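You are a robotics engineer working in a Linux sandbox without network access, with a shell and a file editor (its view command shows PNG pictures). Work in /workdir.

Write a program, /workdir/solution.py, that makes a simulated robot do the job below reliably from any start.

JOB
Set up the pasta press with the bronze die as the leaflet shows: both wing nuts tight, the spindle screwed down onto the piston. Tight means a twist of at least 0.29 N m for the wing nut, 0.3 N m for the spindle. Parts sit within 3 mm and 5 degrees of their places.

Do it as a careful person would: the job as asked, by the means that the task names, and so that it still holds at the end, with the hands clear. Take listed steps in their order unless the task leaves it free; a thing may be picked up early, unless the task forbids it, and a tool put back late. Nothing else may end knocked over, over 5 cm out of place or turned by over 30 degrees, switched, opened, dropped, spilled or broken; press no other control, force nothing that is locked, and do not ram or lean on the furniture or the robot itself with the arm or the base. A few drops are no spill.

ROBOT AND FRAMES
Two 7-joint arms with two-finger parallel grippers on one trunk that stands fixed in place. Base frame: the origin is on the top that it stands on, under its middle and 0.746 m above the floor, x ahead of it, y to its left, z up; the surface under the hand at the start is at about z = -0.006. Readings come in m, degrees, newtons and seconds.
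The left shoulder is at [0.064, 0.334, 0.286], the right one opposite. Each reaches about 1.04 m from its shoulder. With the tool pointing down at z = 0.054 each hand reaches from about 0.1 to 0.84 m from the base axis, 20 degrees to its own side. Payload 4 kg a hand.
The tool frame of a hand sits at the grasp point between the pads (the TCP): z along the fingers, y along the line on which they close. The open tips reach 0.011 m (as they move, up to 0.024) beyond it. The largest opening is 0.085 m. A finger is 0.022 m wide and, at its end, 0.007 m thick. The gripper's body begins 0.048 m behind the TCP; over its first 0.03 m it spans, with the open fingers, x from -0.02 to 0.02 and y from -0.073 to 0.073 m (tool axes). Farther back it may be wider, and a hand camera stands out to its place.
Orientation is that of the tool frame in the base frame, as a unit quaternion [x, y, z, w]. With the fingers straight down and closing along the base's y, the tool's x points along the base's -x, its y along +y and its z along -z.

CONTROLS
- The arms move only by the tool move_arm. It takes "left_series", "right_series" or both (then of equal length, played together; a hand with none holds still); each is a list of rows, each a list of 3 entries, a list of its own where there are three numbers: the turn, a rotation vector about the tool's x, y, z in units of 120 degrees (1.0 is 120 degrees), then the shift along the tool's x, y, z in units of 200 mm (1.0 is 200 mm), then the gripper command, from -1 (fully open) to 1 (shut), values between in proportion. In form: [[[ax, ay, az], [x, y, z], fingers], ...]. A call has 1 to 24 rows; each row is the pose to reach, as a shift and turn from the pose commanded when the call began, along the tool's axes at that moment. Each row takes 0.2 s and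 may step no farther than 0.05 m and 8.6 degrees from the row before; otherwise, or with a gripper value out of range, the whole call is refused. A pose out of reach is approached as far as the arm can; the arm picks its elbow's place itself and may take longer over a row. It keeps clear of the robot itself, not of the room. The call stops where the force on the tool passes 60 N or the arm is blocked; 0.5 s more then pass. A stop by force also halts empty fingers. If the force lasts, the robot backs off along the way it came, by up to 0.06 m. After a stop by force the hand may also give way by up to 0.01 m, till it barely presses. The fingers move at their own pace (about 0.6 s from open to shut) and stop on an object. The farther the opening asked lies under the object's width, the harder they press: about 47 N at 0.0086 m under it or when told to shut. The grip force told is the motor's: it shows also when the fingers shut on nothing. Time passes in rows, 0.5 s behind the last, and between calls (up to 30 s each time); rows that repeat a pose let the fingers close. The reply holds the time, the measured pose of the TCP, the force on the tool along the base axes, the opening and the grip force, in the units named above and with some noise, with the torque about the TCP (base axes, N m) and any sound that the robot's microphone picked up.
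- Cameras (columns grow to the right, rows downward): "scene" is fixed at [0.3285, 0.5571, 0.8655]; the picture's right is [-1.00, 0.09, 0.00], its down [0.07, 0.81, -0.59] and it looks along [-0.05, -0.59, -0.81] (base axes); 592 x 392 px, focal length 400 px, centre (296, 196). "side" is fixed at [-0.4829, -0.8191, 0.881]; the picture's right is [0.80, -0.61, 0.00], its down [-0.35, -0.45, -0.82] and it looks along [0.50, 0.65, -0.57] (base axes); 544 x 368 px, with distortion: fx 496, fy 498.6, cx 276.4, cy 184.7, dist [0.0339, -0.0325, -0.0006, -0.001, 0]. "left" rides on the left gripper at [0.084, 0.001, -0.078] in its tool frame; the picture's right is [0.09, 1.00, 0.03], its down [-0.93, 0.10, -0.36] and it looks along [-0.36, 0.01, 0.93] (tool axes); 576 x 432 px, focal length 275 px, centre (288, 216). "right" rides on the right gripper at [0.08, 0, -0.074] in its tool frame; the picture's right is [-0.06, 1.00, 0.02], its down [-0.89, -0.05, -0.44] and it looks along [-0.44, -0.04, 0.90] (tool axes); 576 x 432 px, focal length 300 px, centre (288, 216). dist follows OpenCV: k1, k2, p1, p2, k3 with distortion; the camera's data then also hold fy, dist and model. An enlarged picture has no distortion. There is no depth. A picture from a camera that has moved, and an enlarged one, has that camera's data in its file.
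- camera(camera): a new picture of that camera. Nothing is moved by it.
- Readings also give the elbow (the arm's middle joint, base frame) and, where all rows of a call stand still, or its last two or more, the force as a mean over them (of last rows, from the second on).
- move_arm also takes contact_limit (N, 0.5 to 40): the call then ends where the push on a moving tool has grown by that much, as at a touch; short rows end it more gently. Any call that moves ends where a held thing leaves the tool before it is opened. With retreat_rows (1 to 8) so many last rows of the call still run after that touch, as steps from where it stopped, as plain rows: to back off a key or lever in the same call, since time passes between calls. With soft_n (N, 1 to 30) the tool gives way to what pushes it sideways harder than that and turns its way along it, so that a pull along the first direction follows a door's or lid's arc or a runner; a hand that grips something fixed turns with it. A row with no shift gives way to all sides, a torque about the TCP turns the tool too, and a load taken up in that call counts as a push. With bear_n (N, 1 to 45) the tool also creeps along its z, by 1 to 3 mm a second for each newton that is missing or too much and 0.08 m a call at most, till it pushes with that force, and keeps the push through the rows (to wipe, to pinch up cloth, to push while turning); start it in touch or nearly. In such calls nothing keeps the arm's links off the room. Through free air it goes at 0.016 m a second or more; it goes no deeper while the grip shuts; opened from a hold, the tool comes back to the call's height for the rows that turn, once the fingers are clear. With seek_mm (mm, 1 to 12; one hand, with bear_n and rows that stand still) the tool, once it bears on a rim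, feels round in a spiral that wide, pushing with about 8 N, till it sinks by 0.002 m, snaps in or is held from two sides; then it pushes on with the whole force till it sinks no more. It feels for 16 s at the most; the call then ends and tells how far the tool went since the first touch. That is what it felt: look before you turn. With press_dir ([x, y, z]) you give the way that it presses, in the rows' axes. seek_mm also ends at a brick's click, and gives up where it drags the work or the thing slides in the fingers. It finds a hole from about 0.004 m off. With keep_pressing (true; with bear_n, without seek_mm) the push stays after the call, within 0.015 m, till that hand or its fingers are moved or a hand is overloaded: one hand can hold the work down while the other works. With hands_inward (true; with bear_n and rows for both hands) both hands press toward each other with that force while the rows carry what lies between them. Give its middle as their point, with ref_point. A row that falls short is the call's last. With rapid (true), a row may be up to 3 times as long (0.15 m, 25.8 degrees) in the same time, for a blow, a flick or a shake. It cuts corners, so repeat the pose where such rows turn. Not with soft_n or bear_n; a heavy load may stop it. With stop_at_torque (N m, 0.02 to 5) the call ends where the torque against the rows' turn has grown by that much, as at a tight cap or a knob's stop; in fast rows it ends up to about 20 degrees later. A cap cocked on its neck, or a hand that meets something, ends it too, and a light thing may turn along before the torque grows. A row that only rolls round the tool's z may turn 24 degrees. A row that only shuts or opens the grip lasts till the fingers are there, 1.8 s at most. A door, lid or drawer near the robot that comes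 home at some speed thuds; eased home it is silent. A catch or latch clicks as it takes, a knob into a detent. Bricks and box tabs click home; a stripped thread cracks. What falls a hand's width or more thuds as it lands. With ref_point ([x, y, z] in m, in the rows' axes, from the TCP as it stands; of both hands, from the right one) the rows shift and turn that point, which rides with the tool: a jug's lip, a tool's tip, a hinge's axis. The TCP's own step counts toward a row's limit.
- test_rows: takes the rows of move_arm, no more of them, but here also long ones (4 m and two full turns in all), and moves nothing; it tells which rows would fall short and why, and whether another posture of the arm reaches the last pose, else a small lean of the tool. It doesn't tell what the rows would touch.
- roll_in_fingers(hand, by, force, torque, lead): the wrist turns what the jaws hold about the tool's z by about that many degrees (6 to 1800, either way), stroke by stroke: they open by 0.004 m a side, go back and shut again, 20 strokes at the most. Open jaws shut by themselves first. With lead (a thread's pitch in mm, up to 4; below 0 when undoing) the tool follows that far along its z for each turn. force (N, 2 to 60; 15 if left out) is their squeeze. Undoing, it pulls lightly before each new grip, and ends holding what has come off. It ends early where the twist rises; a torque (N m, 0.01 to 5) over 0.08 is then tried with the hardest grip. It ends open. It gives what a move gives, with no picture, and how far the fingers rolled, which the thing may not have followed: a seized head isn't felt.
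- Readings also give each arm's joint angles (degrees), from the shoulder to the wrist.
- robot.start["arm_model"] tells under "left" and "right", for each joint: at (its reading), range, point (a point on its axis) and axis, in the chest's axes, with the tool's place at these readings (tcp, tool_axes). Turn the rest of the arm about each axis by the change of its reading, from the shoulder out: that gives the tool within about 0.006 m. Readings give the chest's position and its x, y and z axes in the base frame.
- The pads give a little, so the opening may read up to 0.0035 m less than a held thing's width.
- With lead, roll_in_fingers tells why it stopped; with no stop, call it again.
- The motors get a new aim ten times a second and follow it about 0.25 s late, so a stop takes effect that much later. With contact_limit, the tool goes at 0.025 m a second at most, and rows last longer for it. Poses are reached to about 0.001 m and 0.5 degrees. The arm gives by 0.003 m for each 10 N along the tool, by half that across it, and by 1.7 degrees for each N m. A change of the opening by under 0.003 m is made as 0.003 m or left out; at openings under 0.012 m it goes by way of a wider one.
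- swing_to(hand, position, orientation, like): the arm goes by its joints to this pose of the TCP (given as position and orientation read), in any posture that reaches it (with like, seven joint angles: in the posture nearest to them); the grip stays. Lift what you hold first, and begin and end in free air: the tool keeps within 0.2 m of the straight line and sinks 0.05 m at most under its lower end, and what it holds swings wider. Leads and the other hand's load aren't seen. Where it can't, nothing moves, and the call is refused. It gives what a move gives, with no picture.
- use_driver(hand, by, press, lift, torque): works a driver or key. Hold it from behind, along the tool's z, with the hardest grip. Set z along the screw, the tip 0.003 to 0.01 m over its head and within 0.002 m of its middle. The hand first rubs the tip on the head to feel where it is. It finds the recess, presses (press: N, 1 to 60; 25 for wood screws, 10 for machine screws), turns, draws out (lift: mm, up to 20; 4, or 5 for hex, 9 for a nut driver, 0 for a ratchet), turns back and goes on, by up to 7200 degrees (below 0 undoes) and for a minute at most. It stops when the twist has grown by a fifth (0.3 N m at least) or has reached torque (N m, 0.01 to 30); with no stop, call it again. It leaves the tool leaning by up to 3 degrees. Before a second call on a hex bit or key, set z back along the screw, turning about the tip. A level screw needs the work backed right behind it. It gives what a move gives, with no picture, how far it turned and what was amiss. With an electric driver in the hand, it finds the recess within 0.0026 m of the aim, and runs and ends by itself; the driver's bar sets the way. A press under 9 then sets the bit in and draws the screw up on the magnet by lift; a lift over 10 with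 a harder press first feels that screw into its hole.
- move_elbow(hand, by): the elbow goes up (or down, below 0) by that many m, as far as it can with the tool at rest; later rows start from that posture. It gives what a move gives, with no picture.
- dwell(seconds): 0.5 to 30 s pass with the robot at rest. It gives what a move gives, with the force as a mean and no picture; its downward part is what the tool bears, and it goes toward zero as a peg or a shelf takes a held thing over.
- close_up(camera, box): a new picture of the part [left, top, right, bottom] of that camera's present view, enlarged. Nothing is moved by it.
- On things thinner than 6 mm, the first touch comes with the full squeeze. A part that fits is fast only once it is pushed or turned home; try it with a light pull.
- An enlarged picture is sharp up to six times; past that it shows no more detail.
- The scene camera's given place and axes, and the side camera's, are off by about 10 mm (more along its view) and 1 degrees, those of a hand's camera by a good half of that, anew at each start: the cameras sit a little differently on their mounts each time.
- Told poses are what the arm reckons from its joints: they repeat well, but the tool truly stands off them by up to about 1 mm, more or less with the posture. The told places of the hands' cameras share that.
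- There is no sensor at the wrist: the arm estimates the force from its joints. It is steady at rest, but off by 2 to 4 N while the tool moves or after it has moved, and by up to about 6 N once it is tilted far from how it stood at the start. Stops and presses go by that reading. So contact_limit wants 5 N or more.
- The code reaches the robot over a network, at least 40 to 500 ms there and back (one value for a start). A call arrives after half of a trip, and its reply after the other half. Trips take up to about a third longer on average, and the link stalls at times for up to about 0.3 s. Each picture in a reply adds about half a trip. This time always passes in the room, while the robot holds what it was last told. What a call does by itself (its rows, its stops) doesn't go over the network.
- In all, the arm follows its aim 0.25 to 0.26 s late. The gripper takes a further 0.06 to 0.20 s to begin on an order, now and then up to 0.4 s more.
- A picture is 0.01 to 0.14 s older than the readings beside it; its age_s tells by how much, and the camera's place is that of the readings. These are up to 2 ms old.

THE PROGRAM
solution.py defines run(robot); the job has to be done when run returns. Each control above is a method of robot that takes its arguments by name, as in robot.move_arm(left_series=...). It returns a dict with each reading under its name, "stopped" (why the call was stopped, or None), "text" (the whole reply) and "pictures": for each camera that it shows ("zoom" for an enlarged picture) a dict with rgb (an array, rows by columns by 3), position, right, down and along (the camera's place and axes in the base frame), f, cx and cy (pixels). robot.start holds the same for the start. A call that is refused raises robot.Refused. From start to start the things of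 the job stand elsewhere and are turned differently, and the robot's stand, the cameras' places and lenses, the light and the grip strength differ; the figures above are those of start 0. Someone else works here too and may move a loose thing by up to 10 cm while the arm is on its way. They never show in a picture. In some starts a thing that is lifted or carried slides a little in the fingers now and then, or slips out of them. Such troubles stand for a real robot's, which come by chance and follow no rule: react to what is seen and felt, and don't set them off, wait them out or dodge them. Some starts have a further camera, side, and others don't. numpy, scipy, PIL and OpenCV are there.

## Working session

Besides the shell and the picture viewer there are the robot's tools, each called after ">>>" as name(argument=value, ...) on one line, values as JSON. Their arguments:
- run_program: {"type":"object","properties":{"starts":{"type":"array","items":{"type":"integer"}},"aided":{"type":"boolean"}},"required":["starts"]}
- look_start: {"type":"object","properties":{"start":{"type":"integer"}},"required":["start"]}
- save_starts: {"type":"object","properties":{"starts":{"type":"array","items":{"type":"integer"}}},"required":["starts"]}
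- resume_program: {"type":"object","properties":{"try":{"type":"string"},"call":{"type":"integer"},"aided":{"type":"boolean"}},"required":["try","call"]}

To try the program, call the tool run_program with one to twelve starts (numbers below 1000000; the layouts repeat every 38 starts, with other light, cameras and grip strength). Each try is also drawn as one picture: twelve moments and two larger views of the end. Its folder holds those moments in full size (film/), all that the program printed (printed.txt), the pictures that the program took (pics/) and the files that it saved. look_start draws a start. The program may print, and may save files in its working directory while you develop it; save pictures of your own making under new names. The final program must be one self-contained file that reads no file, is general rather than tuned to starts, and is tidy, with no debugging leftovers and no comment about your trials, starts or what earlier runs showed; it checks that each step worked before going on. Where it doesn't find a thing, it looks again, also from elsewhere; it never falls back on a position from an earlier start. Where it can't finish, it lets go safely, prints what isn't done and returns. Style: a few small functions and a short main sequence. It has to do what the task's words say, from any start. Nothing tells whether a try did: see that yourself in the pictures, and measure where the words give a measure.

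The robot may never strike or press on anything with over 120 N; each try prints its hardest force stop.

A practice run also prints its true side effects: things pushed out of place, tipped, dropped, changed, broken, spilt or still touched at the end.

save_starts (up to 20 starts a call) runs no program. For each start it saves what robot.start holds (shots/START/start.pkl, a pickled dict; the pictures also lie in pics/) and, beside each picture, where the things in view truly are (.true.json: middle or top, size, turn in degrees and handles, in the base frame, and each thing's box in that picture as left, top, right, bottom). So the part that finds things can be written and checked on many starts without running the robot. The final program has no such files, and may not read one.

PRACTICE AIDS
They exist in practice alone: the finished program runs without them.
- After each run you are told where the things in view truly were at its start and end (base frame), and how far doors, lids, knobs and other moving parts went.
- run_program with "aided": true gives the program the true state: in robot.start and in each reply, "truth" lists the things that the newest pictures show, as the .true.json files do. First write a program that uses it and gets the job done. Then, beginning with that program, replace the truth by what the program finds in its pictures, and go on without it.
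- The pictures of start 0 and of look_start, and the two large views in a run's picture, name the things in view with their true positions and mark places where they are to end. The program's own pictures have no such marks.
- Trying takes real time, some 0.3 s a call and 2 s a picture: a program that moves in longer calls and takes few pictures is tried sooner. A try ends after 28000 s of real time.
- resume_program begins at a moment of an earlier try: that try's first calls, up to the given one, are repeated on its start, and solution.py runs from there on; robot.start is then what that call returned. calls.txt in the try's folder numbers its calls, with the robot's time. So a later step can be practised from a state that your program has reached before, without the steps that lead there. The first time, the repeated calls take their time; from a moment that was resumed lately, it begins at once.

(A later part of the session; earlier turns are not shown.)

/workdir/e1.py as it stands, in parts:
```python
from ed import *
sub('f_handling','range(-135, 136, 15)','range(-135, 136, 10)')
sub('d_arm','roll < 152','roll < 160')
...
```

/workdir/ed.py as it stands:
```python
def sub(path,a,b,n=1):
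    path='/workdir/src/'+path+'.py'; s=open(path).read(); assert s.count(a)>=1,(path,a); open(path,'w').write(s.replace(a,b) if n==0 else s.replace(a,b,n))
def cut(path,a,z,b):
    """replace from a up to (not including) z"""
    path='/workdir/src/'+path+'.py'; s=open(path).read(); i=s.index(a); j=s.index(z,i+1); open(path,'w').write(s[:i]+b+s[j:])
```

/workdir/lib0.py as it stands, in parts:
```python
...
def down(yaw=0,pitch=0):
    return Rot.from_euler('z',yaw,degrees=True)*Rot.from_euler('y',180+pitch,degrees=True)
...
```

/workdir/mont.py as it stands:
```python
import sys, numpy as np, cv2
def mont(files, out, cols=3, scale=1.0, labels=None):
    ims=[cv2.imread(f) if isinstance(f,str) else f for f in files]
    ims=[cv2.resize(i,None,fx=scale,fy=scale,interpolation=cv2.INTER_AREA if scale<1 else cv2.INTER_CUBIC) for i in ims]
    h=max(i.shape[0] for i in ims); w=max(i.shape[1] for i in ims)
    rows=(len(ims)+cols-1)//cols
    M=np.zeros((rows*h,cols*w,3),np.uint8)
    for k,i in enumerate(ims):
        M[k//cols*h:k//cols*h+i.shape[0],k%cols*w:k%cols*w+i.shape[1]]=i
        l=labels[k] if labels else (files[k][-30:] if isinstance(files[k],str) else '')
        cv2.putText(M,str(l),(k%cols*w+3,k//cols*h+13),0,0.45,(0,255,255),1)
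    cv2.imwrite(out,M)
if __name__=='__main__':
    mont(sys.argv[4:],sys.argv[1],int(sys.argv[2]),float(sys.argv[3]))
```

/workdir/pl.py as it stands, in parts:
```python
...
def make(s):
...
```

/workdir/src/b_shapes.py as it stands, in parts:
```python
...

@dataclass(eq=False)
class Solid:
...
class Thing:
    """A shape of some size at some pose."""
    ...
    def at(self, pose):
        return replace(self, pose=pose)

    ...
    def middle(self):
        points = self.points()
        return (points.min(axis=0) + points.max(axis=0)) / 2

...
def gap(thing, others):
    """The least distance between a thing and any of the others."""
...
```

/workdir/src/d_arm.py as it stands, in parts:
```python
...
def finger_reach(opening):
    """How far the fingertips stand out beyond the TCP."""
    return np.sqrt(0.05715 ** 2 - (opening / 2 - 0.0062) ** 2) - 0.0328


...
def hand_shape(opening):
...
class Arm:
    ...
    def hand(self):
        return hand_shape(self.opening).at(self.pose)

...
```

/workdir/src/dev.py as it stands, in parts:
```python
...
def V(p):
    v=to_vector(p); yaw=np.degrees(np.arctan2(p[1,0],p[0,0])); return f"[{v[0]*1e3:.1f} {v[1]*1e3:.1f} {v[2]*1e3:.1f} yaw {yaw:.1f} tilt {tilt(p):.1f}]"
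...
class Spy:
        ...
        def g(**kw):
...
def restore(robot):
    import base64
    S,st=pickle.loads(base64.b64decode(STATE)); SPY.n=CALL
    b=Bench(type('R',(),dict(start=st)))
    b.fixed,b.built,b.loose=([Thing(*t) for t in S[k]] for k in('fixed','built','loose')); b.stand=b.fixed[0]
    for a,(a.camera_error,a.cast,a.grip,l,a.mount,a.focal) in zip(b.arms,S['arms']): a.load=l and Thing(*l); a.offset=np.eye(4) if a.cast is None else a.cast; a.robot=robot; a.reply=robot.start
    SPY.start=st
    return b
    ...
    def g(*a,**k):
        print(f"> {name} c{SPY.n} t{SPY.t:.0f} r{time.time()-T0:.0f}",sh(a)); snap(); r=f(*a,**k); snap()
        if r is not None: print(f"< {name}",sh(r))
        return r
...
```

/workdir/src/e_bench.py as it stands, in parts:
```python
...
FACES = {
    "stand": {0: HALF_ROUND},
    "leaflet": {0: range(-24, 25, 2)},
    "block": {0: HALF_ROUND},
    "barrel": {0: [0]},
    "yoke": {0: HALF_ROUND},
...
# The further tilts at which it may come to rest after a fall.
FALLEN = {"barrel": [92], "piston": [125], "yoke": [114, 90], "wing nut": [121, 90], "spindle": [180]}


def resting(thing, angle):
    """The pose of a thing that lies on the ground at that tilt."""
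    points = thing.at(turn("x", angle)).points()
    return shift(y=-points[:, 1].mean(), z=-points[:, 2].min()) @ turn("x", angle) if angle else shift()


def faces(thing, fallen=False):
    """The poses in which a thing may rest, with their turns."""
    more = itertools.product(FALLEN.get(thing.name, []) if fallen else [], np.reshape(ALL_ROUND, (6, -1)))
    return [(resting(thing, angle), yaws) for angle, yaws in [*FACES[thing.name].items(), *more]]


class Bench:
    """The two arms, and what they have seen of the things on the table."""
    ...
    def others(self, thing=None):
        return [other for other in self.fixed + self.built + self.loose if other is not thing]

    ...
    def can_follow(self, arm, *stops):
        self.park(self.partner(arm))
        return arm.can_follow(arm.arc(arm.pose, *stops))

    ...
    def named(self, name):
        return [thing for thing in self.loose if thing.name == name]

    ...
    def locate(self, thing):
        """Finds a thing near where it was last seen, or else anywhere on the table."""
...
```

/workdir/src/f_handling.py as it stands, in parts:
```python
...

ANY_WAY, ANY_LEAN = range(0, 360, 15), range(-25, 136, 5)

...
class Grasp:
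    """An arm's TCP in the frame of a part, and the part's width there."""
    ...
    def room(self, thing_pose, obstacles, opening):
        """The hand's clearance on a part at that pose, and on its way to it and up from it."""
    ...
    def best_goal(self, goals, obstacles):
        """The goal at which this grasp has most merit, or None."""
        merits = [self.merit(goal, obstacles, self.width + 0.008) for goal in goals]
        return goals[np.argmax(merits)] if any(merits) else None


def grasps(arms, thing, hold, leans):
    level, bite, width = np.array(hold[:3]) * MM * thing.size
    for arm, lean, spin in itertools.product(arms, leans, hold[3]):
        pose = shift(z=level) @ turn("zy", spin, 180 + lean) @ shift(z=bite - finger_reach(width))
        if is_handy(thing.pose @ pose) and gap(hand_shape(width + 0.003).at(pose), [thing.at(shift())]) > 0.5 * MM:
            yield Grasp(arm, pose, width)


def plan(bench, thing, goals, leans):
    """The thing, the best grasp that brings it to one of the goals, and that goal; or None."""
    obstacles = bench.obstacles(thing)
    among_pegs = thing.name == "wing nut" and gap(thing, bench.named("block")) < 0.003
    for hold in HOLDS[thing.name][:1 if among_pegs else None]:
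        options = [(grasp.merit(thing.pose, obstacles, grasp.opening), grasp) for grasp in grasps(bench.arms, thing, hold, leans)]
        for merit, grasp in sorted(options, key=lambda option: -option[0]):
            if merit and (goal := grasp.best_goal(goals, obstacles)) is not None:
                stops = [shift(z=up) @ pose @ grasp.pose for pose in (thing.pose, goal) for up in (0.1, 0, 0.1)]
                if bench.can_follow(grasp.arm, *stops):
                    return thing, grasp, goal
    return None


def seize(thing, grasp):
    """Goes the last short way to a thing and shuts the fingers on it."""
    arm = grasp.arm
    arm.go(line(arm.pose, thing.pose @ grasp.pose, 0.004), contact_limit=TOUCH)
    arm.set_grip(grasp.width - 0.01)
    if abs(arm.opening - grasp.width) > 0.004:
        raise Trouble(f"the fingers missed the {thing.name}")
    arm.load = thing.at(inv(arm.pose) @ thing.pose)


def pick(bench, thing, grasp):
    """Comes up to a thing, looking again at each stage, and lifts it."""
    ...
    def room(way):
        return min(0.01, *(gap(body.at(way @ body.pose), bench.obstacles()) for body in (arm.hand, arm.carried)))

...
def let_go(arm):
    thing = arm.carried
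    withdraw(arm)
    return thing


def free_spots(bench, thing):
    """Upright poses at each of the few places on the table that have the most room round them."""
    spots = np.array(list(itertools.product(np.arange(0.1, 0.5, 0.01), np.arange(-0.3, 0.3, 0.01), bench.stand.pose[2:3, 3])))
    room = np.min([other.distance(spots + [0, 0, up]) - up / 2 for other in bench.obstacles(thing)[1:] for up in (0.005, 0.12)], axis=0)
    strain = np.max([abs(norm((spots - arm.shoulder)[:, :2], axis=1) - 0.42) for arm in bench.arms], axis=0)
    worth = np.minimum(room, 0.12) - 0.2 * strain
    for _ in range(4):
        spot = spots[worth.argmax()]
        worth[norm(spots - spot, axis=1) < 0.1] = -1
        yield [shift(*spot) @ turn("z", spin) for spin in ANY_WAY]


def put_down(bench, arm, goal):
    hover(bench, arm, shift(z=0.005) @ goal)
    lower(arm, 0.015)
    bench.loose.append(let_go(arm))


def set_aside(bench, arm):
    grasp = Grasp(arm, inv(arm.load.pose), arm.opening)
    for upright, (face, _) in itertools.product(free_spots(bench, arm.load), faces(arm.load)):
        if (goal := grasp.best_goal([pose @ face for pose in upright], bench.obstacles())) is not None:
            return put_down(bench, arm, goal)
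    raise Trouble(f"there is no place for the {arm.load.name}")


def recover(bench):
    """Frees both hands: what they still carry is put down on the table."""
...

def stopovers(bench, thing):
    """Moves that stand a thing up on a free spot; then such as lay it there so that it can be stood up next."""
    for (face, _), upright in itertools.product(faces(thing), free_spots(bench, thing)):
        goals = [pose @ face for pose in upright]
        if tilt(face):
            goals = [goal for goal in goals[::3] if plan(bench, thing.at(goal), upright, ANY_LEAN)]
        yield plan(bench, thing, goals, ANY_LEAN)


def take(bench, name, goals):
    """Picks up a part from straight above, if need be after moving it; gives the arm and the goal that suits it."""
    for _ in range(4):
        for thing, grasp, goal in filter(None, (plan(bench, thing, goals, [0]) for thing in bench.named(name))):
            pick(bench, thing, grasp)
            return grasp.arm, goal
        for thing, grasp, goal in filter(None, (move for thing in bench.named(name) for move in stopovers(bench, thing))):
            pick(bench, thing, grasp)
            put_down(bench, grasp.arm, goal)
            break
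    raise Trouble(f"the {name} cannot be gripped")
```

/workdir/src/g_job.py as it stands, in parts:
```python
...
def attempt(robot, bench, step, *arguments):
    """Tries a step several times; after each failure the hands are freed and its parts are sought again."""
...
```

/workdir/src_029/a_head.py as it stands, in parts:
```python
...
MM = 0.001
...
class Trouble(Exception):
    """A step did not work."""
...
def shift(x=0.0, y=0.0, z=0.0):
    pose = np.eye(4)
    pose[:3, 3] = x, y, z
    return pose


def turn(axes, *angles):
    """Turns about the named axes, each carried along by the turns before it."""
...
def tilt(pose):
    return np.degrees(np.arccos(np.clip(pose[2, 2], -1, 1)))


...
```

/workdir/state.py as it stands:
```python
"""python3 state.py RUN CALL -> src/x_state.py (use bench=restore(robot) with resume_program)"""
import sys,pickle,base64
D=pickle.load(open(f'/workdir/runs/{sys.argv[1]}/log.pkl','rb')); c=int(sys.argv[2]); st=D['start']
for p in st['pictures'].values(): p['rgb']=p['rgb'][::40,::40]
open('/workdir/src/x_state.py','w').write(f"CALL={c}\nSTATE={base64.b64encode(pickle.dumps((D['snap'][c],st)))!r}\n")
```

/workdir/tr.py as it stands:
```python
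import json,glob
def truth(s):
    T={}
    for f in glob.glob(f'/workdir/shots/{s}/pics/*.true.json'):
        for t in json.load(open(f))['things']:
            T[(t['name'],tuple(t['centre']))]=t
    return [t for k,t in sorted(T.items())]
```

```bash
cd /workdir && python3 - <<'E'
from ed import *
sub('e_bench','FALLEN = {"barrel": [92], "piston": [125], "yoke": [114, 90], "wing nut": [121, 90], "spindle": [180]}','FALLEN = {"barrel": [92], "yoke": [90, 112], "wing nut": [90], "spindle": [180]}')
cut('f_handling','ANY_WAY, ANY_LEAN','@dataclass','''ANY_WAY, ANY_LEAN = range(0, 360, 15), range(-70, 136, 5)
ACROSS = (75, 90, 105, 255, 270, 285)

# Where a part may be held: the level, how far the tips go past it, the width there, the turns of the hand.
NUT_HUB, SPINDLE_HUB = (7, 3, 17, (0, 180)), (80, 9, 26, (0, 180))
SHAFT = [(52, 6, 15, ANY_WAY), (43, 2.5, 15, ANY_WAY)]
HOLDS = {
    "bronze die": [(10, 4, 50, ANY_WAY)],
    "barrel": [(66, 10, 56, ANY_WAY)],
    "piston": [(29, 8, 14, ANY_WAY)],
    "yoke": [(7, 4, 44, (0, 180)), (22, 7, 30, ANY_WAY)],
    "wing nut": [(18, 7, 41, (90, 270)), NUT_HUB],
    "spindle": [SPINDLE_HUB, *SHAFT],
}
TOPPLED_HOLDS = {
    "barrel": [(45, 10, 54, ANY_WAY)],
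    "yoke": [(27, 6, 30, ACROSS)],
    "wing nut": [(18, 7, 41, ACROSS), (13, 4, 41, ACROSS), (13, 2, 41, ACROSS)],
    "spindle": SHAFT,
}

# The hand stays within so many degrees of straight down; a squat part rights itself from SLIGHT_TILT.
MOST_LEAN, SLIGHT_TILT = 56, 22


def is_handy(pose):
    return tilt(pose) > 180 - MOST_LEAN


''')
cut('f_handling','def grasps(','def seize(','''def grasps(arms, thing, hold, leans):
    """The ways to take a hold in which the fingers close about level."""
    level, bite, width = np.array(hold[:3]) * MM * thing.size
    slopes = {spin: abs((thing.pose @ turn("z", spin))[2, 1]) for spin in hold[3]}
    for lean, spin in itertools.product(leans, [spin for spin in slopes if slopes[spin] < min(slopes.values()) + 0.1]):
        pose = shift(z=level) @ turn("zy", spin, 180 + lean) @ shift(z=bite - finger_reach(width))
        if is_handy(thing.pose @ pose) and gap(hand_shape(width + 0.003).at(pose), [thing.at(shift())]) > 0.5 * MM:
            yield from (Grasp(arm, pose, width) for arm in arms)


def plan(bench, thing, goals, leans):
    """The thing, the best grasp that brings it to one of the goals, and that goal; or None."""
    obstacles = bench.obstacles(thing)
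    among_pegs = thing.name == "wing nut" and thing.pose[2, 3] > bench.stand.pose[2, 3] + 0.02
    for hold in (HOLDS if tilt(thing.pose) < 45 else TOPPLED_HOLDS)[thing.name][:1 if among_pegs else None]:
        options = [(grasp.merit(thing.pose, obstacles, grasp.opening), grasp) for grasp in grasps(bench.arms, thing, hold, leans)]
        for merit, grasp in sorted(options, key=lambda option: -option[0]):
            if merit and (goal := grasp.best_goal(goals, obstacles)) is not None:
                stops = [shift(z=up) @ pose @ grasp.pose for pose in (thing.pose, goal) for up in (0.1, 0, 0.1)]
                if bench.can_follow(grasp.arm, *stops):
                    return thing, grasp, goal
    return None


''')
E
cat pl.py; git log 2>/dev/null | head -3; grep -n "ANY_LEAN" src_029/*.py
```

```text
"""offline planner test: pl.py SEED(0 = true places) layouts..."""
from off import *
import off,re
from multiprocessing import Pool
N={'bronze die':'bronze die','loaded barrel':'barrel','parts block':'block','piston':'piston','spindle':'spindle','steel ribbon die':'steel die','wing nut':'wing nut','yoke':'yoke'}
ST={s:v[0] for s,v in pickle.load(open('cal.pkl','rb')).items()}; LF={}; SP={}
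for f in sorted(glob.glob('runs/*/printed.txt')):
    s=int(re.search(r'start(\d+)',f)[1])%38; best=0
    for l in open(f):
        if m:=re.match(r'\s+fit#5 stand p.*q=([\d.]+) \[(.*?) yaw (.*?) tilt',l): ST[s]=shift(*np.array(m[2].split(),float)/1e3)@turn('z',float(m[3]))
class Fake:
    class Refused(Exception): pass
    def __init__(s): s.start=pickle.load(open('shots/0/start.pkl','rb'))
    def test_rows(s,**k): return {'text':''}
LOGS=[]
def put(arm,p): arm.reply=dict(arm.reply); arm.reply[arm.side+'_position']=p[:3,3]; arm.reply[arm.side+'_orientation']=Rotation.from_matrix(p[:3,:3]).as_quat(); arm.last_aim=p; arm.reply[arm.side+'_gripper_width']=arm.grip+.01*bool(arm.load)
def run_(arm,poses,**k):
    if len(poses)>8 and not k:
        bodies=[hand_shape(arm.opening if arm.load else arm.grip)]+[arm.load]*bool(arm.load)
        g=min((gap(b.at(p@b.pose),[o]),o.name) for p in poses[3:] for b in bodies for o in B.obstacles()); bad=sum(not arm.reaches(p) for p in poses)
        if g[0]<.008 or bad: LOGS.append(f"(fly {g[0]*1e3:.0f} {g[1]} unreach {bad})")
    put(arm,poses[-1])
Arm.run=run_; Arm.swing=lambda a,p:put(a,p); Arm.sight=lambda *a:None; Bench.refit=lambda *a:True; off.check_load=lambda *a:True
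def seize_(t,g):
    a=g.arm; a.grip=g.width-.01; a.load=t.at(inv(g.pose)); put(a,t.pose@g.pose)
    LOGS.append(f"{a.side[0]}{180-tilt(t.pose@g.pose):.0f}"+(f"w{g.width*1e3:.0f}" if t.name=='yoke' else ''))
off.seize=seize_
_pd=put_down
def pd(b,a,g): LOGS.append(f"->{g[0,3]*100:.0f},{g[1,3]*100:.0f}"+'L'*int(tilt(g)>20)); _pd(b,a,g); b.loose[-1].pose=g
off.put_down=pd
def make(s):
    b=Bench(Fake()); T=truth(s); blk=[t for t in T if t['name']=='parts block'][0]; size=blk['size'][0]/.19; z=blk['foot_top_z'][0]
    b.stand=Thing('stand',ST[s].copy(),size); b.stand.pose[2,3]=z
    lf=[t for t in T if t['name']=='leaflet'][0]; L=Thing('leaflet',turn('z',lf['yaw']+90),lf['size'][0]/.4); c=Thing('leaflet',size=L.size).middle()
    L.pose=shift(*lf['centre'][:2],z)@L.pose@shift(-c[0],-c[1]); b.fixed=[b.stand,L]
    for t in T:
        if t['name'] in N:
            th=Thing(N[t['name']],shift(*t['centre'][:2],t['foot_top_z'][0])@turn('z',t['yaw']),size)
            if t['tilt']>20: th.pose=shift(*t['centre'])@turn('zx',t['yaw'],85.5)@shift(z=-.045*size)
            b.loose.append(th)
    for a in b.arms: a.swing(b.rest(a))
    return b
def one(a):
    global B
    seed,s=a; B=b=make(s); rng=np.random.default_rng(seed*100+s); out=[]; t0=time.time()
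    for name,side in [('bronze die',0),('barrel',0),('piston',0),('yoke',0),('wing nut',1),('wing nut',-1),('spindle',0)]:
        LOGS.clear(); th=b.named(name)[0]
        for k in range(50*(seed>0)):
            an=rng.uniform(0,6.3); d=rng.uniform(.05,.1); m=th.middle(); n=th.at(shift(d*np.cos(an),d*np.sin(an),(b.stand.pose-th.pose)[2,3]*(name=='wing nut'))@shift(*m)@turn('z',rng.uniform(-20,20))@shift(*-m)@th.pose)
            if gap(n,b.others(th))>.02 and gap(n,[Thing("trunk")])>.02 and n.middle()[0]>.03: th.pose=n.pose; break
        level,dip,spins=SEATS[name]; goals=[b.stand.spot(ROD_SPACING*side,0,level)@turn('z',x) for x in spins]; m=th.middle()
        try:
            arm,goal=take(b,name,goals); hover(b,arm,shift(z=(dip+4)*MM)@goal); p=let_go(arm); p.pose=goal; b.built.append(p)
        except Trouble as e: LOGS.append(f'FAIL@{m[0]*1e3:.0f},{m[1]*1e3:.0f} {str(e)[-12:]}'); [b.loose.append(let_go(a)) for a in b.arms if a.load]; th=b.named(name)[0]; b.loose.remove(th); th.pose=goals[0]; b.built.append(th)
        out.append(name[:2]+':'+' '.join(LOGS))
    return f"{seed}/{s} {time.time()-t0:.0f}s "+' | '.join(out)
if __name__=='__main__':
    jobs=[(int(k),int(s)) for k in sys.argv[1].split(',') for s in (sys.argv[2:] or sorted(ST))]
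    for r in Pool(2).imap(one,jobs): print(r,flush=True)
src_029/f_handling.py:3:ANY_WAY, ANY_LEAN = range(0, 360, 15), range(-135, 136, 10)
src_029/f_handling.py:175:            goals = [goal for goal in goals[::3] if plan(bench, thing.at(goal), upright, ANY_LEAN)]
src_029/f_handling.py:176:        yield plan(bench, thing, goals, ANY_LEAN)
```

```bash
cd /workdir && python3 - <<'E'
from ed import *
sub('f_handling','range(-70, 136, 5)','range(-25, 136, 5)')
sub('f_handling','''    for upright, (face, _) in itertools.product(free_spots(bench, arm.load), faces(arm.load)):
        if (goal := grasp.best_goal([pose @ face for pose in upright], bench.obstacles())) is not None:
''','''    for spot, angle in itertools.product(free_spots(bench, arm.load), resting_tilts(arm.load)):
        if (goal := grasp.best_goal(poses_on(spot, arm.load, angle), bench.obstacles())) is not None:
''')
sub('f_handling','''    """Upright poses at each of the few places on the table that have the most room round them."""''','''    """The few places on the table that have the most room round them."""''')
sub('f_handling','''        yield [shift(*spot) @ turn("z", spin) for spin in ANY_WAY]
''','''        yield spot


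def poses_on(spot, thing, angle):
    face = resting(thing, angle)
    return [shift(*spot) @ turn("z", spin) @ face for spin in ANY_WAY]
''')
cut('f_handling','def stopovers(','def take(','''def plan_standing(bench, thing, spot):
    """A move that leaves a thing upright on that spot, or None."""
    move = plan(bench, thing, poses_on(spot, thing, 0), ANY_LEAN)
    if not move and thing.name in ("yoke", "wing nut"):
        move = plan(bench, thing, poses_on(spot, thing, SLIGHT_TILT), ANY_LEAN)
    return move


def stopovers(bench, thing):
    """Moves that stand a thing up on a free spot; then such as lay it there so that it can be stood up next."""
    spots = list(free_spots(bench, thing))
    yield from (plan_standing(bench, thing, spot) for spot in spots)
    for spot, angle in itertools.product(spots, [angle for angle in resting_tilts(thing) if 45 < angle < 135]):
        goals = [goal for goal in poses_on(spot, thing, angle)[::3] if plan_standing(bench, thing.at(goal), spot)]
        yield plan(bench, thing, goals, ANY_LEAN)


''')
sub('f_handling','''            put_down(bench, grasp.arm, goal)
            break
    raise''','''            put_down(bench, grasp.arm, goal)
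            break
        else:
            break
    raise''')
sub('f_handling','''    bench.loose.append(let_go(arm))


def set_aside''','''    bench.loose.append(let_go(arm))
    if tilt(goal) > 1:
        bench.locate(bench.loose[-1])


def set_aside''')
sub('e_bench','def resting(thing, angle):','''def resting_tilts(thing):
    return [*FACES[thing.name], *FALLEN.get(thing.name, [])]


def resting(thing, angle):''')
s=open('pl.py').read()
s=s.replace("b.loose[-1].pose=g\n","b.loose[-1].pose=g@inv(resting(b.loose[-1],22)) if 1<tilt(g)<45 else g\n").replace("'L'*int(tilt(g)>20)","(f'T{tilt(g):.0f}' if tilt(g)>1 else '')").replace("Bench.refit=lambda *a:True;","Bench.refit=Bench.locate=lambda *a:True;")
s=s.replace("            if gap(n,b.others(th))","            if seed>=100 and name in FALLEN: n.pose=shift(*n.middle()[:2],b.stand.pose[2,3])@turn('z',rng.uniform(0,360))@resting(n,rng.choice(FALLEN[name]))@turn('z',rng.uniform(-19,19)*(name=='wing nut'))\n            if gap(n,b.others(th))")
open('pl.py','w').write(s)
E
export OMP_NUM_THREADS=1; timeout 560 python3 pl.py 100 0 1 2 3 4 5 6 7 8 9
```

```text
100/0 84s br:r0 | ba:l37 ->40,2 l0 | pi:l0 | yo:r15w29 ->42,0T22 r0w42 | wi:l0 | wi:r12 ->43,0T90 (fly 6 yoke unreach 0) l15 ->42,0T22 r0 | sp:r55 ->42,5T86 r36 ->42,-1 r0
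100/1 130s br:r0 | ba:r37 ->28,27 r0 | pi:l10 ->28,27 r0 | yo:FAIL@125,-155 t be gripped | wi:r15 ->28,27T22 r0 | wi:l15 ->38,28T22 (fly 25 table unreach 1) l0 | sp:FAIL@372,-226 t be gripped
100/2 103s br:r0 | ba:l42 ->45,0 r0 | pi:l0 | yo:FAIL@255,-426 t be gripped | wi:r0 | wi:r15 ->45,-0T22 l0 | sp:FAIL@303,-208 t be gripped
100/3 145s br:r0 | ba:l37 ->41,13 l0 | pi:l0 | yo:l35w28 ->15,-15 l0w41 | wi:r0 | wi:FAIL@457,-367 t be gripped | sp:FAIL@350,75 t be gripped
100/4 82s br:l0 | ba:l37 ->45,2 l0 | pi:r0 | yo:r37w30 ->45,2T22 l0w44 | wi:r0 | wi:l15 ->17,-15T22 l0 | sp:FAIL@279,-105 t be gripped
100/5 165s br:r0 | ba:l12 ->11,18T92 r37 ->14,15 r0 | pi:l0 | yo:r15w29 ->14,15T22 r0w43 | wi:r0 | wi:FAIL@337,-131 t be gripped | sp:FAIL@234,-207 t be gripped
100/6 125s br:r0 | ba:(fly 31 barrel unreach 2) r37 ->41,5 l0 | pi:r10 ->41,5 l0 | yo:FAIL@195,-344 t be gripped | wi:r0 | wi:r15 ->41,5T22 l0 | sp:r55 ->43,10T86 r30 ->41,5 l0
100/7 72s br:r0 | ba:r37 ->25,29 r0 | pi:l0 | yo:r0w28 ->24,29T90 r15w28 ->25,29T22 r0w41 | wi:r0 | wi:r5 ->26,28T90 r15 ->25,29T22 r0 | sp:(fly 7 yoke unreach 0) r55 ->45,-6T86 l30 ->45,0 l0
```

```bash
cd /workdir && cat > t_h.py <<'E'
from off import *
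T=[Thing('table',shift(-.3,0,0))]
for name,ang,rolls in [('yoke',90,[0]),('yoke',112,[0]),('wing nut',90,[0,7,12,19]),('barrel',92,[0]),('spindle',85.5,[0,7]),('spindle',180,[0])]:
  for size in (.93,1.03):
    for roll in rolls:
        t=Thing(name,size=size); t.pose=resting(t,ang)@turn('z',roll)
        for hold in TOPPLED_HOLDS[name]:
            o={}
            for lean in ANY_LEAN:
                for g in grasps([None],t,hold,[lean]):
                    c=lambda p,op:min(gap(hand_shape(w).at(p@g.pose),T) for w in(g.width,op))*1e3 if is_handy(p@g.pose) else -9
                    a=c(t.pose,g.opening)
                    if a>.7: o[lean]=max(o.get(lean,''),f"{a:.0f}"+''.join(k for k,an in(('U',0),('S',22),('L',[x for x in resting_tilts(t) if x][0])) if c(resting(t,an),g.width+.008)>.7),key=len)
            print(name,ang,size,roll,hold[:2],' '.join(f"{k}:{v}" for k,v in o.items()))
E
OMP_NUM_THREADS=1 python3 t_h.py
```

```text
yoke 90 0.93 0 (27, 6) 45:4USL 50:9USL 55:10USL 60:10SL 65:11SL 70:11SL 75:12SL 80:13L 85:14L 90:15L 95:14L
yoke 90 1.03 0 (27, 6) 45:6USL 50:11USL 55:11USL 60:12SL 65:12SL 70:13SL 75:14SL 80:15L 85:16L 90:16L 95:16L
yoke 112 0.93 0 (27, 6) 70:2SL 75:3SL 80:3L 85:4L 90:4L 95:5L
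yoke 112 1.03 0 (27, 6) 70:3SL 75:4SL 80:4L 85:5L 90:5L 95:6L
wing nut 90 0.93 0 (18, 7) 90:1L
wing nut 90 0.93 0 (13, 4) 75:1SL 80:2L 85:3L 90:4L 95:3L 100:2L 105:1L
wing nut 90 0.93 0 (13, 2) 60:1SL 65:2SL 70:2SL 75:3SL 80:4L 85:5L 90:6L 95:5L 100:4L 105:3L 110:2L 115:2L 120:1L
wing nut 90 0.93 7 (18, 7) 
wing nut 90 0.93 7 (13, 4) 90:1L
wing nut 90 0.93 7 (13, 2) 80:1L 85:2L 90:3L 95:2L 100:1L
wing nut 90 0.93 12 (18, 7) 
wing nut 90 0.93 12 (13, 4) 80:1 85:2 90:3 95:2 100:1
wing nut 90 0.93 12 (13, 2) 70:1 75:2 80:3 85:4 90:5 95:4 100:3 105:2 110:1
wing nut 90 0.93 19 (18, 7) 
wing nut 90 0.93 19 (13, 4) 85:1 90:2 95:1
wing nut 90 0.93 19 (13, 2) 75:2 80:2 85:3 90:4 95:3 100:2 105:2 110:1
wing nut 90 1.03 0 (18, 7) 90:2L
wing nut 90 1.03 0 (13, 4) 70:1SL 75:2SL 80:3L 85:4L 90:5L 95:4L 100:3L 105:2L 110:1L
wing nut 90 1.03 0 (13, 2) 55:1USL 60:1SL 65:2SL 70:3SL 75:4SL 80:5L 85:6L 90:7L 95:6L 100:5L 105:4L 110:3L 115:2L 120:1L 125:1L
wing nut 90 1.03 7 (18, 7) 
wing nut 90 1.03 7 (13, 4) 90:1L
wing nut 90 1.03 7 (13, 2) 80:2L 85:2L 90:3L 95:2L 100:2L
wing nut 90 1.03 12 (18, 7) 
wing nut 90 1.03 12 (13, 4) 80:1 85:2 90:3 95:2 100:1
wing nut 90 1.03 12 (13, 2) 65:1S 70:2S 75:3 80:3 85:4 90:5 95:4 100:3 105:2 110:2 115:1
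wing nut 90 1.03 19 (18, 7) 
wing nut 90 1.03 19 (13, 4) 80:1 85:2 90:3 95:2 100:1
wing nut 90 1.03 19 (13, 2) 70:1S 75:2 80:3 85:4 90:5 95:4 100:3 105:2 110:1
barrel 92 0.93 0 (45, 10) 45:2USL 50:13USL 55:13USL 60:13SL 65:14SL 70:14SL 75:15SL 80:16L 85:16L 90:17L 95:17L 100:16L 105:15L 110:15L 115:14L 120:14L 125:13L 130:13L 135:13L
barrel 92 1.03 0 (45, 10) 45:4USL 50:14USL 55:15USL 60:15SL 65:16SL 70:16SL 75:17SL 80:18L 85:18L 90:19L 95:19L 100:18L 105:17L 110:17L 115:16L 120:16L 125:15L 130:15L 135:15L
spindle 85.5 0.93 0 (52, 6) 65:2SL 70:2SL 75:3SL 80:4L 85:5L 90:4L 95:3L 100:2L 105:2L 110:1L
spindle 85.5 0.93 0 (43, 2.5) 45:1USL 50:2USL 55:2USL 60:3SL 65:4SL 70:5SL 75:6SL 80:7L 85:8L 90:7L 95:6L 100:5L 105:4L 110:3L 115:3L 120:2L 125:1L
spindle 85.5 0.93 7 (52, 6) 75:1SL 80:2L 85:3L 90:2L 95:1L
spindle 85.5 0.93 7 (43, 2.5) 60:1SL 65:2SL 70:3SL 75:4SL 80:5L 85:6L 90:5L 95:4L 100:3L 105:2L 110:1L 115:1L
spindle 85.5 1.03 0 (52, 6) 60:1SL 65:2SL 70:3SL 75:4SL 80:5L 85:6L 90:5L 95:4L 100:3L 105:2L 110:2L 115:1L
spindle 85.5 1.03 0 (43, 2.5) 45:2USL 50:3USL 55:3USL 60:4SL 65:5SL 70:6SL 75:7SL 80:7L 85:8L 90:8L 95:7L 100:6L 105:5L 110:4L 115:3L 120:3L 125:2L 130:2L 135:1L
spindle 85.5 1.03 7 (52, 6) 70:1SL 75:2SL 80:3L 85:4L 90:3L 95:2L 100:1L
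spindle 85.5 1.03 7 (43, 2.5) 55:1USL 60:2SL 65:3SL 70:4SL 75:5SL 80:6L 85:6L 90:6L 95:5L 100:4L 105:3L 110:2L 115:2L 120:1L
spindle 180 0.93 0 (52, 6) 130:8 135:20
spindle 180 0.93 0 (43, 2.5) 125:8 130:17 135:23
spindle 180 1.03 0 (52, 6) 125:1 130:12 135:23
spindle 180 1.03 0 (43, 2.5) 125:12 130:23L 135:35L
```

```bash
cd /workdir && python3 - <<'E'
from ed import *
cut('f_handling','ACROSS = (75','def is_handy','''
# Where a part may be held: the level, how far the tips go past it, the width there, the turns of the hand.
NUT_HUB, WING_TIPS, SPINDLE_HUB = (7, 3, 17, (0, 180)), (18, 7, 41, (90, 270)), (80, 9, 26, (0, 180))
SHAFT = [(52, 6, 15, (90, 270)), (43, 2.5, 15, (90, 270))]
HOLDS = {
    "bronze die": [(10, 4, 50, ANY_WAY)],
    "barrel": [(66, 10, 56, ANY_WAY)],
    "piston": [(29, 8, 14, ANY_WAY)],
    "yoke": [(7, 4, 44, (0, 180)), (22, 7, 30, ANY_WAY)],
    "wing nut": [WING_TIPS, NUT_HUB],
    "spindle": [SPINDLE_HUB, *SHAFT],
}
TOPPLED_HOLDS = {
    "barrel": [(45, 10, 54, (90, 270))],
    "yoke": [(27, 6, 30, (90, 270)), (32, 6, 30, (90, 270))],
    "wing nut": [WING_TIPS, (13, 4, 41, (90, 270)), (13, 2, 41, (90, 270))],
    "spindle": SHAFT,
}

# The hand stays within MOST_LEAN of straight down. A part set down at a slight tilt settles by itself.
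MOST_LEAN, SLIGHT_TILT = 56, 22


''')
cut('f_handling','def grasps(','def plan(','''def rolled(thing):
    """How far a lying thing has rolled about its own axis."""
    return np.degrees(np.arctan2(*thing.pose[2, :2])) if 45 < tilt(thing.pose) < 135 else 0


def grasps(arms, thing, hold, leans):
    level, bite, width = np.array(hold[:3]) * MM * thing.size
    for lean, spin in itertools.product(leans, hold[3]):
        pose = shift(z=level) @ turn("zy", spin - rolled(thing), 180 + lean) @ shift(z=bite - finger_reach(width))
        if is_handy(thing.pose @ pose) and gap(hand_shape(width + 0.003).at(pose), [thing.at(shift())]) > 0.5 * MM:
            yield from (Grasp(arm, pose, width) for arm in arms)


''')
sub('f_handling','    face = resting(thing, angle)\n','    face = resting(thing, angle) @ turn("z", rolled(thing))\n')
sub('f_handling','''        yield plan(bench, thing, goals, ANY_LEAN)


def take''','''        if tilt(thing.pose) > 135:
            goals = [goal @ inv(resting(thing, angle)) @ resting(thing, angle + SLIGHT_TILT) for goal in goals]
        yield plan(bench, thing, goals, ANY_LEAN)


def take''')
s=open('pl.py').read()
s=s.replace("if 1<tilt(g)<45 else g","if 1<tilt(g)<45 else g@inv(resting(b.loose[-1],107.5))@resting(b.loose[-1],85.5) if abs(tilt(g)-107.5)<1 else g")
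open('pl.py','w').write(s)
E
export OMP_NUM_THREADS=1; timeout 570 python3 pl.py 100 1 2 3 4 5 6
```

```text
100/1 108s br:r0 | ba:r37 ->28,27 r0 | pi:l10 ->28,27 r0 | yo:l7w31 ->27,28T112 r37w31 ->28,27T22 r0w45 | wi:r0 ->29,26T90 r5 ->18,16 r0 | wi:r15 ->28,27T22 r7 (fly 18 stand unreach 1) | sp:FAIL@433,-310 t be gripped
100/2 117s br:r0 | ba:l42 ->45,0 r0 | pi:l0 | yo:FAIL@255,-426 t be gripped | wi:r0 | wi:r15 ->45,0T22 l1 | sp:FAIL@303,-208 t be gripped
100/3 139s br:r0 | ba:l37 ->41,13 l0 | pi:l0 | yo:l35w28 ->15,-15 l0w41 | wi:r0 | wi:FAIL@457,-367 t be gripped | sp:FAIL@350,75 t be gripped
100/4 63s br:l0 | ba:l37 ->45,2 l0 | pi:r0 | yo:r37w30 ->45,2T22 l0w44 | wi:r0 | wi:l15 ->17,-15T22 l0 | sp:FAIL@279,-105 t be gripped
100/5 78s br:r0 | ba:l12 ->11,18T92 r37 ->14,15 r0 | pi:l0 | yo:r15w29 ->14,15T22 r0w43 | wi:r0 | wi:r0 ->13,14T90 r15 ->14,15T22 r7 | sp:FAIL@234,-207 t be gripped
100/6 125s br:r0 | ba:(fly 31 barrel unreach 2) r37 ->41,5 l0 | pi:r10 ->41,5 l0 | yo:FAIL@195,-344 t be gripped | wi:r0 | wi:r15 ->41,5T22 l5 | sp:r45 ->41,-1T108 l30 ->15,-15 l0
```

```bash
cd /workdir && cat > t_d.py <<'E'
from pl import *
import pl
for s,name,ang,xy in [(4,'spindle',180,(.279,-.105)),(3,'spindle',180,(.35,.075)),(2,'yoke',112,(.255,-.426))]:
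    pl.B=b=make(s); th=b.named(name)[0]; b.loose=[t for t in b.loose if t is th or t.name in('block','steel die')]
    th.pose=shift(*xy,b.stand.pose[2,3])@turn('z',40)@resting(th,ang)
    obs=b.obstacles(th)
    for hold in TOPPLED_HOLDS[name]:
        G=[(g.arm.side[0],round(180-tilt(g.pose)),round(g.room(th.pose,obs,g.opening)*1e3),g) for g in grasps(b.arms,th,hold,ANY_LEAN)]
        print(s,hold[:2],[g[:3] for g in G])
        for spot in free_spots(b,th):
            a=107.5 if ang==180 else ang
            print('  ',spot.round(2),[''.join('x' if g[3].merit(p,obs,g[3].width+.008) else '.' for p in poses_on(spot,th,a)[::3]) for g in G if g[2]>3])
    for spot in free_spots(b,th):
        print('  stand',spot.round(2),''.join('x' if plan_standing(b,th.at(p),spot) else '.' for p in poses_on(spot,th,85.5 if ang==180 else ang)[::3]))
E
OMP_NUM_THREADS=1 python3 t_d.py
```

```text
4 (52, 6) [('l', 125, 0), ('r', 125, 0), ('l', 125, 0), ('r', 125, 0), ('l', 130, 0), ('r', 130, 0), ('l', 130, 0), ('r', 130, 15), ('l', 135, 0), ('r', 135, 0), ('l', 135, 0), ('r', 135, 15)]
   [ 0.17 -0.15 -0.  ] ['........', '........']
   [ 0.45  0.02 -0.  ] ['........', '........']
   [ 0.22 -0.24 -0.  ] ['........', '........']
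   [ 0.45  0.12 -0.  ] ['........', '........']
4 (43, 2.5) [('l', 125, 0), ('r', 125, 0), ('l', 125, 0), ('r', 125, 15), ('l', 130, 0), ('r', 130, 0), ('l', 130, 0), ('r', 130, 15), ('l', 135, 0), ('r', 135, 0), ('l', 135, 0), ('r', 135, 15)]
   [ 0.17 -0.15 -0.  ] ['........', '........', '........']
   [ 0.45  0.02 -0.  ] ['........', '........', '........']
   [ 0.22 -0.24 -0.  ] ['........', '........', '........']
   [ 0.45  0.12 -0.  ] ['........', '........', '........']
  stand [ 0.17 -0.15 -0.  ] xxxx..x.
  stand [ 0.45  0.02 -0.  ] xx..xx.x
  stand [ 0.22 -0.24 -0.  ] ..xx.x..
  stand [ 0.45  0.12 -0.  ] x...xxxx
3 (52, 6) [('l', 125, 0), ('r', 125, 0), ('l', 125, 0), ('r', 125, 0), ('l', 130, 0), ('r', 130, 10), ('l', 130, 0), ('r', 130, -37), ('l', 135, 0), ('r', 135, 15), ('l', 135, 0), ('r', 135, -21)]
   [ 0.41  0.05 -0.01] ['xxx.xxx.', 'xxx.xx..']
   [ 0.16 -0.15 -0.01] ['........', '........']
   [ 0.41  0.15 -0.01] ['.xxxxxx.', '.xx.xx..']
   [ 0.34 -0.03 -0.01] ['xxx.xxx.', 'xxx..xx.']
3 (43, 2.5) [('l', 125, 0), ('r', 125, -2), ('l', 125, 0), ('r', 125, 0), ('l', 130, 0), ('r', 130, 13), ('l', 130, 0), ('r', 130, -38), ('l', 135, 0), ('r', 135, 15), ('l', 135, 0), ('r', 135, -23)]
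   [ 0.41  0.05 -0.01] ['xxx.xxx.', 'xxx.xx..']
   [ 0.16 -0.15 -0.01] ['........', '........']
   [ 0.41  0.15 -0.01] ['.xx.xx..', '.xx.xx..']
   [ 0.34 -0.03 -0.01] ['xxx.xxx.', 'xxx...x.']
  stand [ 0.41  0.05 -0.01] x..x....
  stand [ 0.16 -0.15 -0.01] .xxx..x.
  stand [ 0.41  0.15 -0.01] xx.xxxx.
  stand [ 0.34 -0.03 -0.01] .xxx...x
2 (27, 6) [('l', 60, 0), ('r', 60, 0), ('l', 65, 0), ('r', 65, 0), ('l', 70, 0), ('r', 70, 13), ('l', 75, 0), ('r', 75, 14), ('l', 80, 0), ('r', 80, 15), ('l', 85, 0), ('r', 85, 15), ('l', 90, 0), ('r', 90, 15), ('l', 95, 0), ('r', 95, 15)]
   [ 0.24 -0.23 -0.01] ['.x.x.x..', '.x.xx...', '.xxxx...', '.xxxx...', '.xxxx...', '.xxxx...']
   [ 0.14 -0.15 -0.01] ['..x.....', '..x.x...', '..x.x...', '..xxx...', '..xxx...', '..xxx...']
   [ 0.45  0.   -0.01] ['........', 'x...xx..', 'x...xx..', 'x...xx..', 'x...xx..', 'x...xx..']
   [ 0.12  0.15 -0.01] ['..x...x.', '..x...x.', '.xxx..x.', '.xxx..x.', '.xxx..x.', '.xxx..x.']
2 (32, 6) [('l', 60, 0), ('r', 60, 0), ('l', 65, 0), ('r', 65, 0), ('l', 70, 0), ('r', 70, 9), ('l', 75, 0), ('r', 75, 12), ('l', 80, 0), ('r', 80, 13), ('l', 85, 0), ('r', 85, 14), ('l', 90, 0), ('r', 90, 15), ('l', 95, 0), ('r', 95, 15), ('l', 100, 0), ('r', 100, 15), ('l', 105, 0), ('r', 105, 15)]
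   [ 0.24 -0.23 -0.01] ['.x.x.x..', '.x.x....', '.x.xx...', '.xxxx...', '.xxxx...', '.xxxx...', '..xxx...', '..xx....']
   [ 0.14 -0.15 -0.01] ['..x.....', '..x.x...', '..x.x...', '..x.x...', '..xxx...', '..xxx...', '...xx...', '........']
   [ 0.45  0.   -0.01] ['........', '.....x..', 'x...xx..', 'x...xx..', 'x...xx..', 'x...xx..', 'x...xxx.', 'xx..xxx.']
   [ 0.12  0.15 -0.01] ['..x...x.', '..x...x.', '.xxx..x.', '.xxx..x.', '.xxx..x.', '.xxx..x.', '.xxx..x.', '.xxx.xxx']
  stand [ 0.24 -0.23 -0.01] ...x....
  stand [ 0.14 -0.15 -0.01] ..x...x.
  stand [ 0.45  0.   -0.01] x...xx.x
  stand [ 0.12  0.15 -0.01] ..x...x.
```

```bash
cd /workdir && python3 - <<'E'
from ed import *
cut('f_handling','def stopovers(','def take(','''def plan_lying(bench, thing, spot, angle):
    """A move that lays a toppled thing on that spot, if it can so that it may be stood up next; or None."""
    if tilt(thing.pose) > 135:
        goals = [pose @ turn("z", spin) for pose in poses_on(spot, thing, angle + SLIGHT_TILT) for spin in (0, 180)]
    else:
        goals = [pose for pose in poses_on(spot, thing, angle)[::3] if plan_standing(bench, thing.at(pose), spot)]
    return plan(bench, thing, goals, ANY_LEAN)


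def stopovers(bench, thing):
    """Moves that bring a thing nearer to standing where it can be gripped from above."""
    spots = list(free_spots(bench, thing))
    yield from (plan_standing(bench, thing, spot) for spot in spots)
    if tilt(thing.pose) > 45:
        yield from (plan_lying(bench, thing, spot, angle) for spot in spots for angle in resting_tilts(thing) if 45 < angle < 135)


''')
s=open('src/f_handling.py').read(); i=s.index('def take(')
open('src/f_handling.py','w').write(s[:i]+'''def first(moves):
    return next(filter(None, moves), (None, None, None))


def take(bench, name, goals):
    """Picks up a part from straight above, if need be after moving it; gives the arm and the goal that suits it."""
    for _ in range(5):
        thing, grasp, goal = first(plan(bench, thing, goals, [0]) for thing in bench.named(name))
        if thing:
            pick(bench, thing, grasp)
            return grasp.arm, goal
        thing, grasp, goal = first(move for thing in bench.named(name) for move in stopovers(bench, thing))
        if not thing:
            break
        pick(bench, thing, grasp)
        put_down(bench, grasp.arm, goal)
    raise Trouble(f"the {name} cannot be gripped")


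''')
E
cat > src/x_exp.py <<'E'
def run(robot):
    bench=restore(robot)
    for a in bench.arms: a.last_aim=a.pose
    for name in NAMES:
        for k in range(3):
            try:
                recover(bench)
                thing=max(bench.named(name),key=lambda t:tilt(t.pose)) if not k else bench.named(name)[-1]
                bench.locate(thing)
                for _ in range(3):
                    if tilt(thing.pose)<20: break
                    t0=time.time(); thing,grasp,goal=first(stopovers(bench,thing))
                    if not thing: raise Trouble('no plan')
                    print('##',name,V(thing.pose),'grasp',V(grasp.pose),'goal',V(goal),round(time.time()-t0))
                    pick(bench,thing,grasp); put_down(bench,grasp.arm,goal); thing=bench.loose[-1]
                bench.locate(thing); print('## now',name,V(thing.pose)); break
            except Trouble as t: print('## Trouble:',name,str(t)[:120])
    attempt(robot,bench,recover); attempt(robot,bench,stand_clear)
E
python3 state.py 037_start16 316 && echo "NAMES=('wing nut','yoke','barrel')" >> src/x_state.py && python3 build.py x_state x_exp dev
```

```text
Traceback (most recent call last):
  File "/workdir/state.py", line 4, in <module>
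    for p in st['pictures'].values(): p['rgb']=p['rgb'][::40,::40]
                                               ~^^^^^^^
KeyError: 'rgb'
```

>>> resume_program(try="037_start16", call=316, aided=true)

```text
start 16: the program ran to its end; ended at 851 s after 274 calls; force stops 0; side effects: press barrel was dropped, not set down; press yoke was dropped, not set down; picture: runs/038_start16/film.png
truly, at the start (base frame, m): bronze die middle [0.226, 0.265, 0.003], turned 132.0 degrees; loaded barrel middle [0.475, 0.365, 0.033], turned 138.0 degrees; piston middle [0.337, -0.045, 0.014], turned 21.0 degrees; yoke middle [0.4, -0.008, 0.011], turned 101.0 degrees; wing nut middle [0.401, -0.224, 0.04], turned -90.0 degrees; wing nut middle [0.382, -0.262, 0.04], turned -9.0 degrees; spindle middle [0.171, -0.187, 0.007], turned -135.0 degrees; leaflet middle [0.586, 0.076, 0.139], turned -94.0 degrees; steel ribbon die middle [0.393, 0.185, 0.003], turned -83.0 degrees; parts block middle [0.382, -0.222, 0.017], turned -82.0 degrees
truly, at the end (base frame, m): bronze die middle [0.226, 0.265, 0.003], turned 132.0 degrees; loaded barrel middle [0.367, 0.316, 0.024], turned 147.0 degrees; piston middle [0.111, 0.144, 0.014], turned -177.0 degrees; yoke middle [0.402, 0.008, 0.017], turned 44.0 degrees; wing nut middle [0.401, -0.224, 0.04], turned -90.0 degrees; wing nut middle [0.46, 0.203, 0.005], turned 4.0 degrees; spindle middle [0.171, -0.187, 0.007], turned -135.0 degrees; flour bag middle [0.624, -0.409, 0.102]; flour bag middle [0.582, -0.565, 0.102]; parts block middle [0.382, -0.222, 0.017], turned -82.0 degrees
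```

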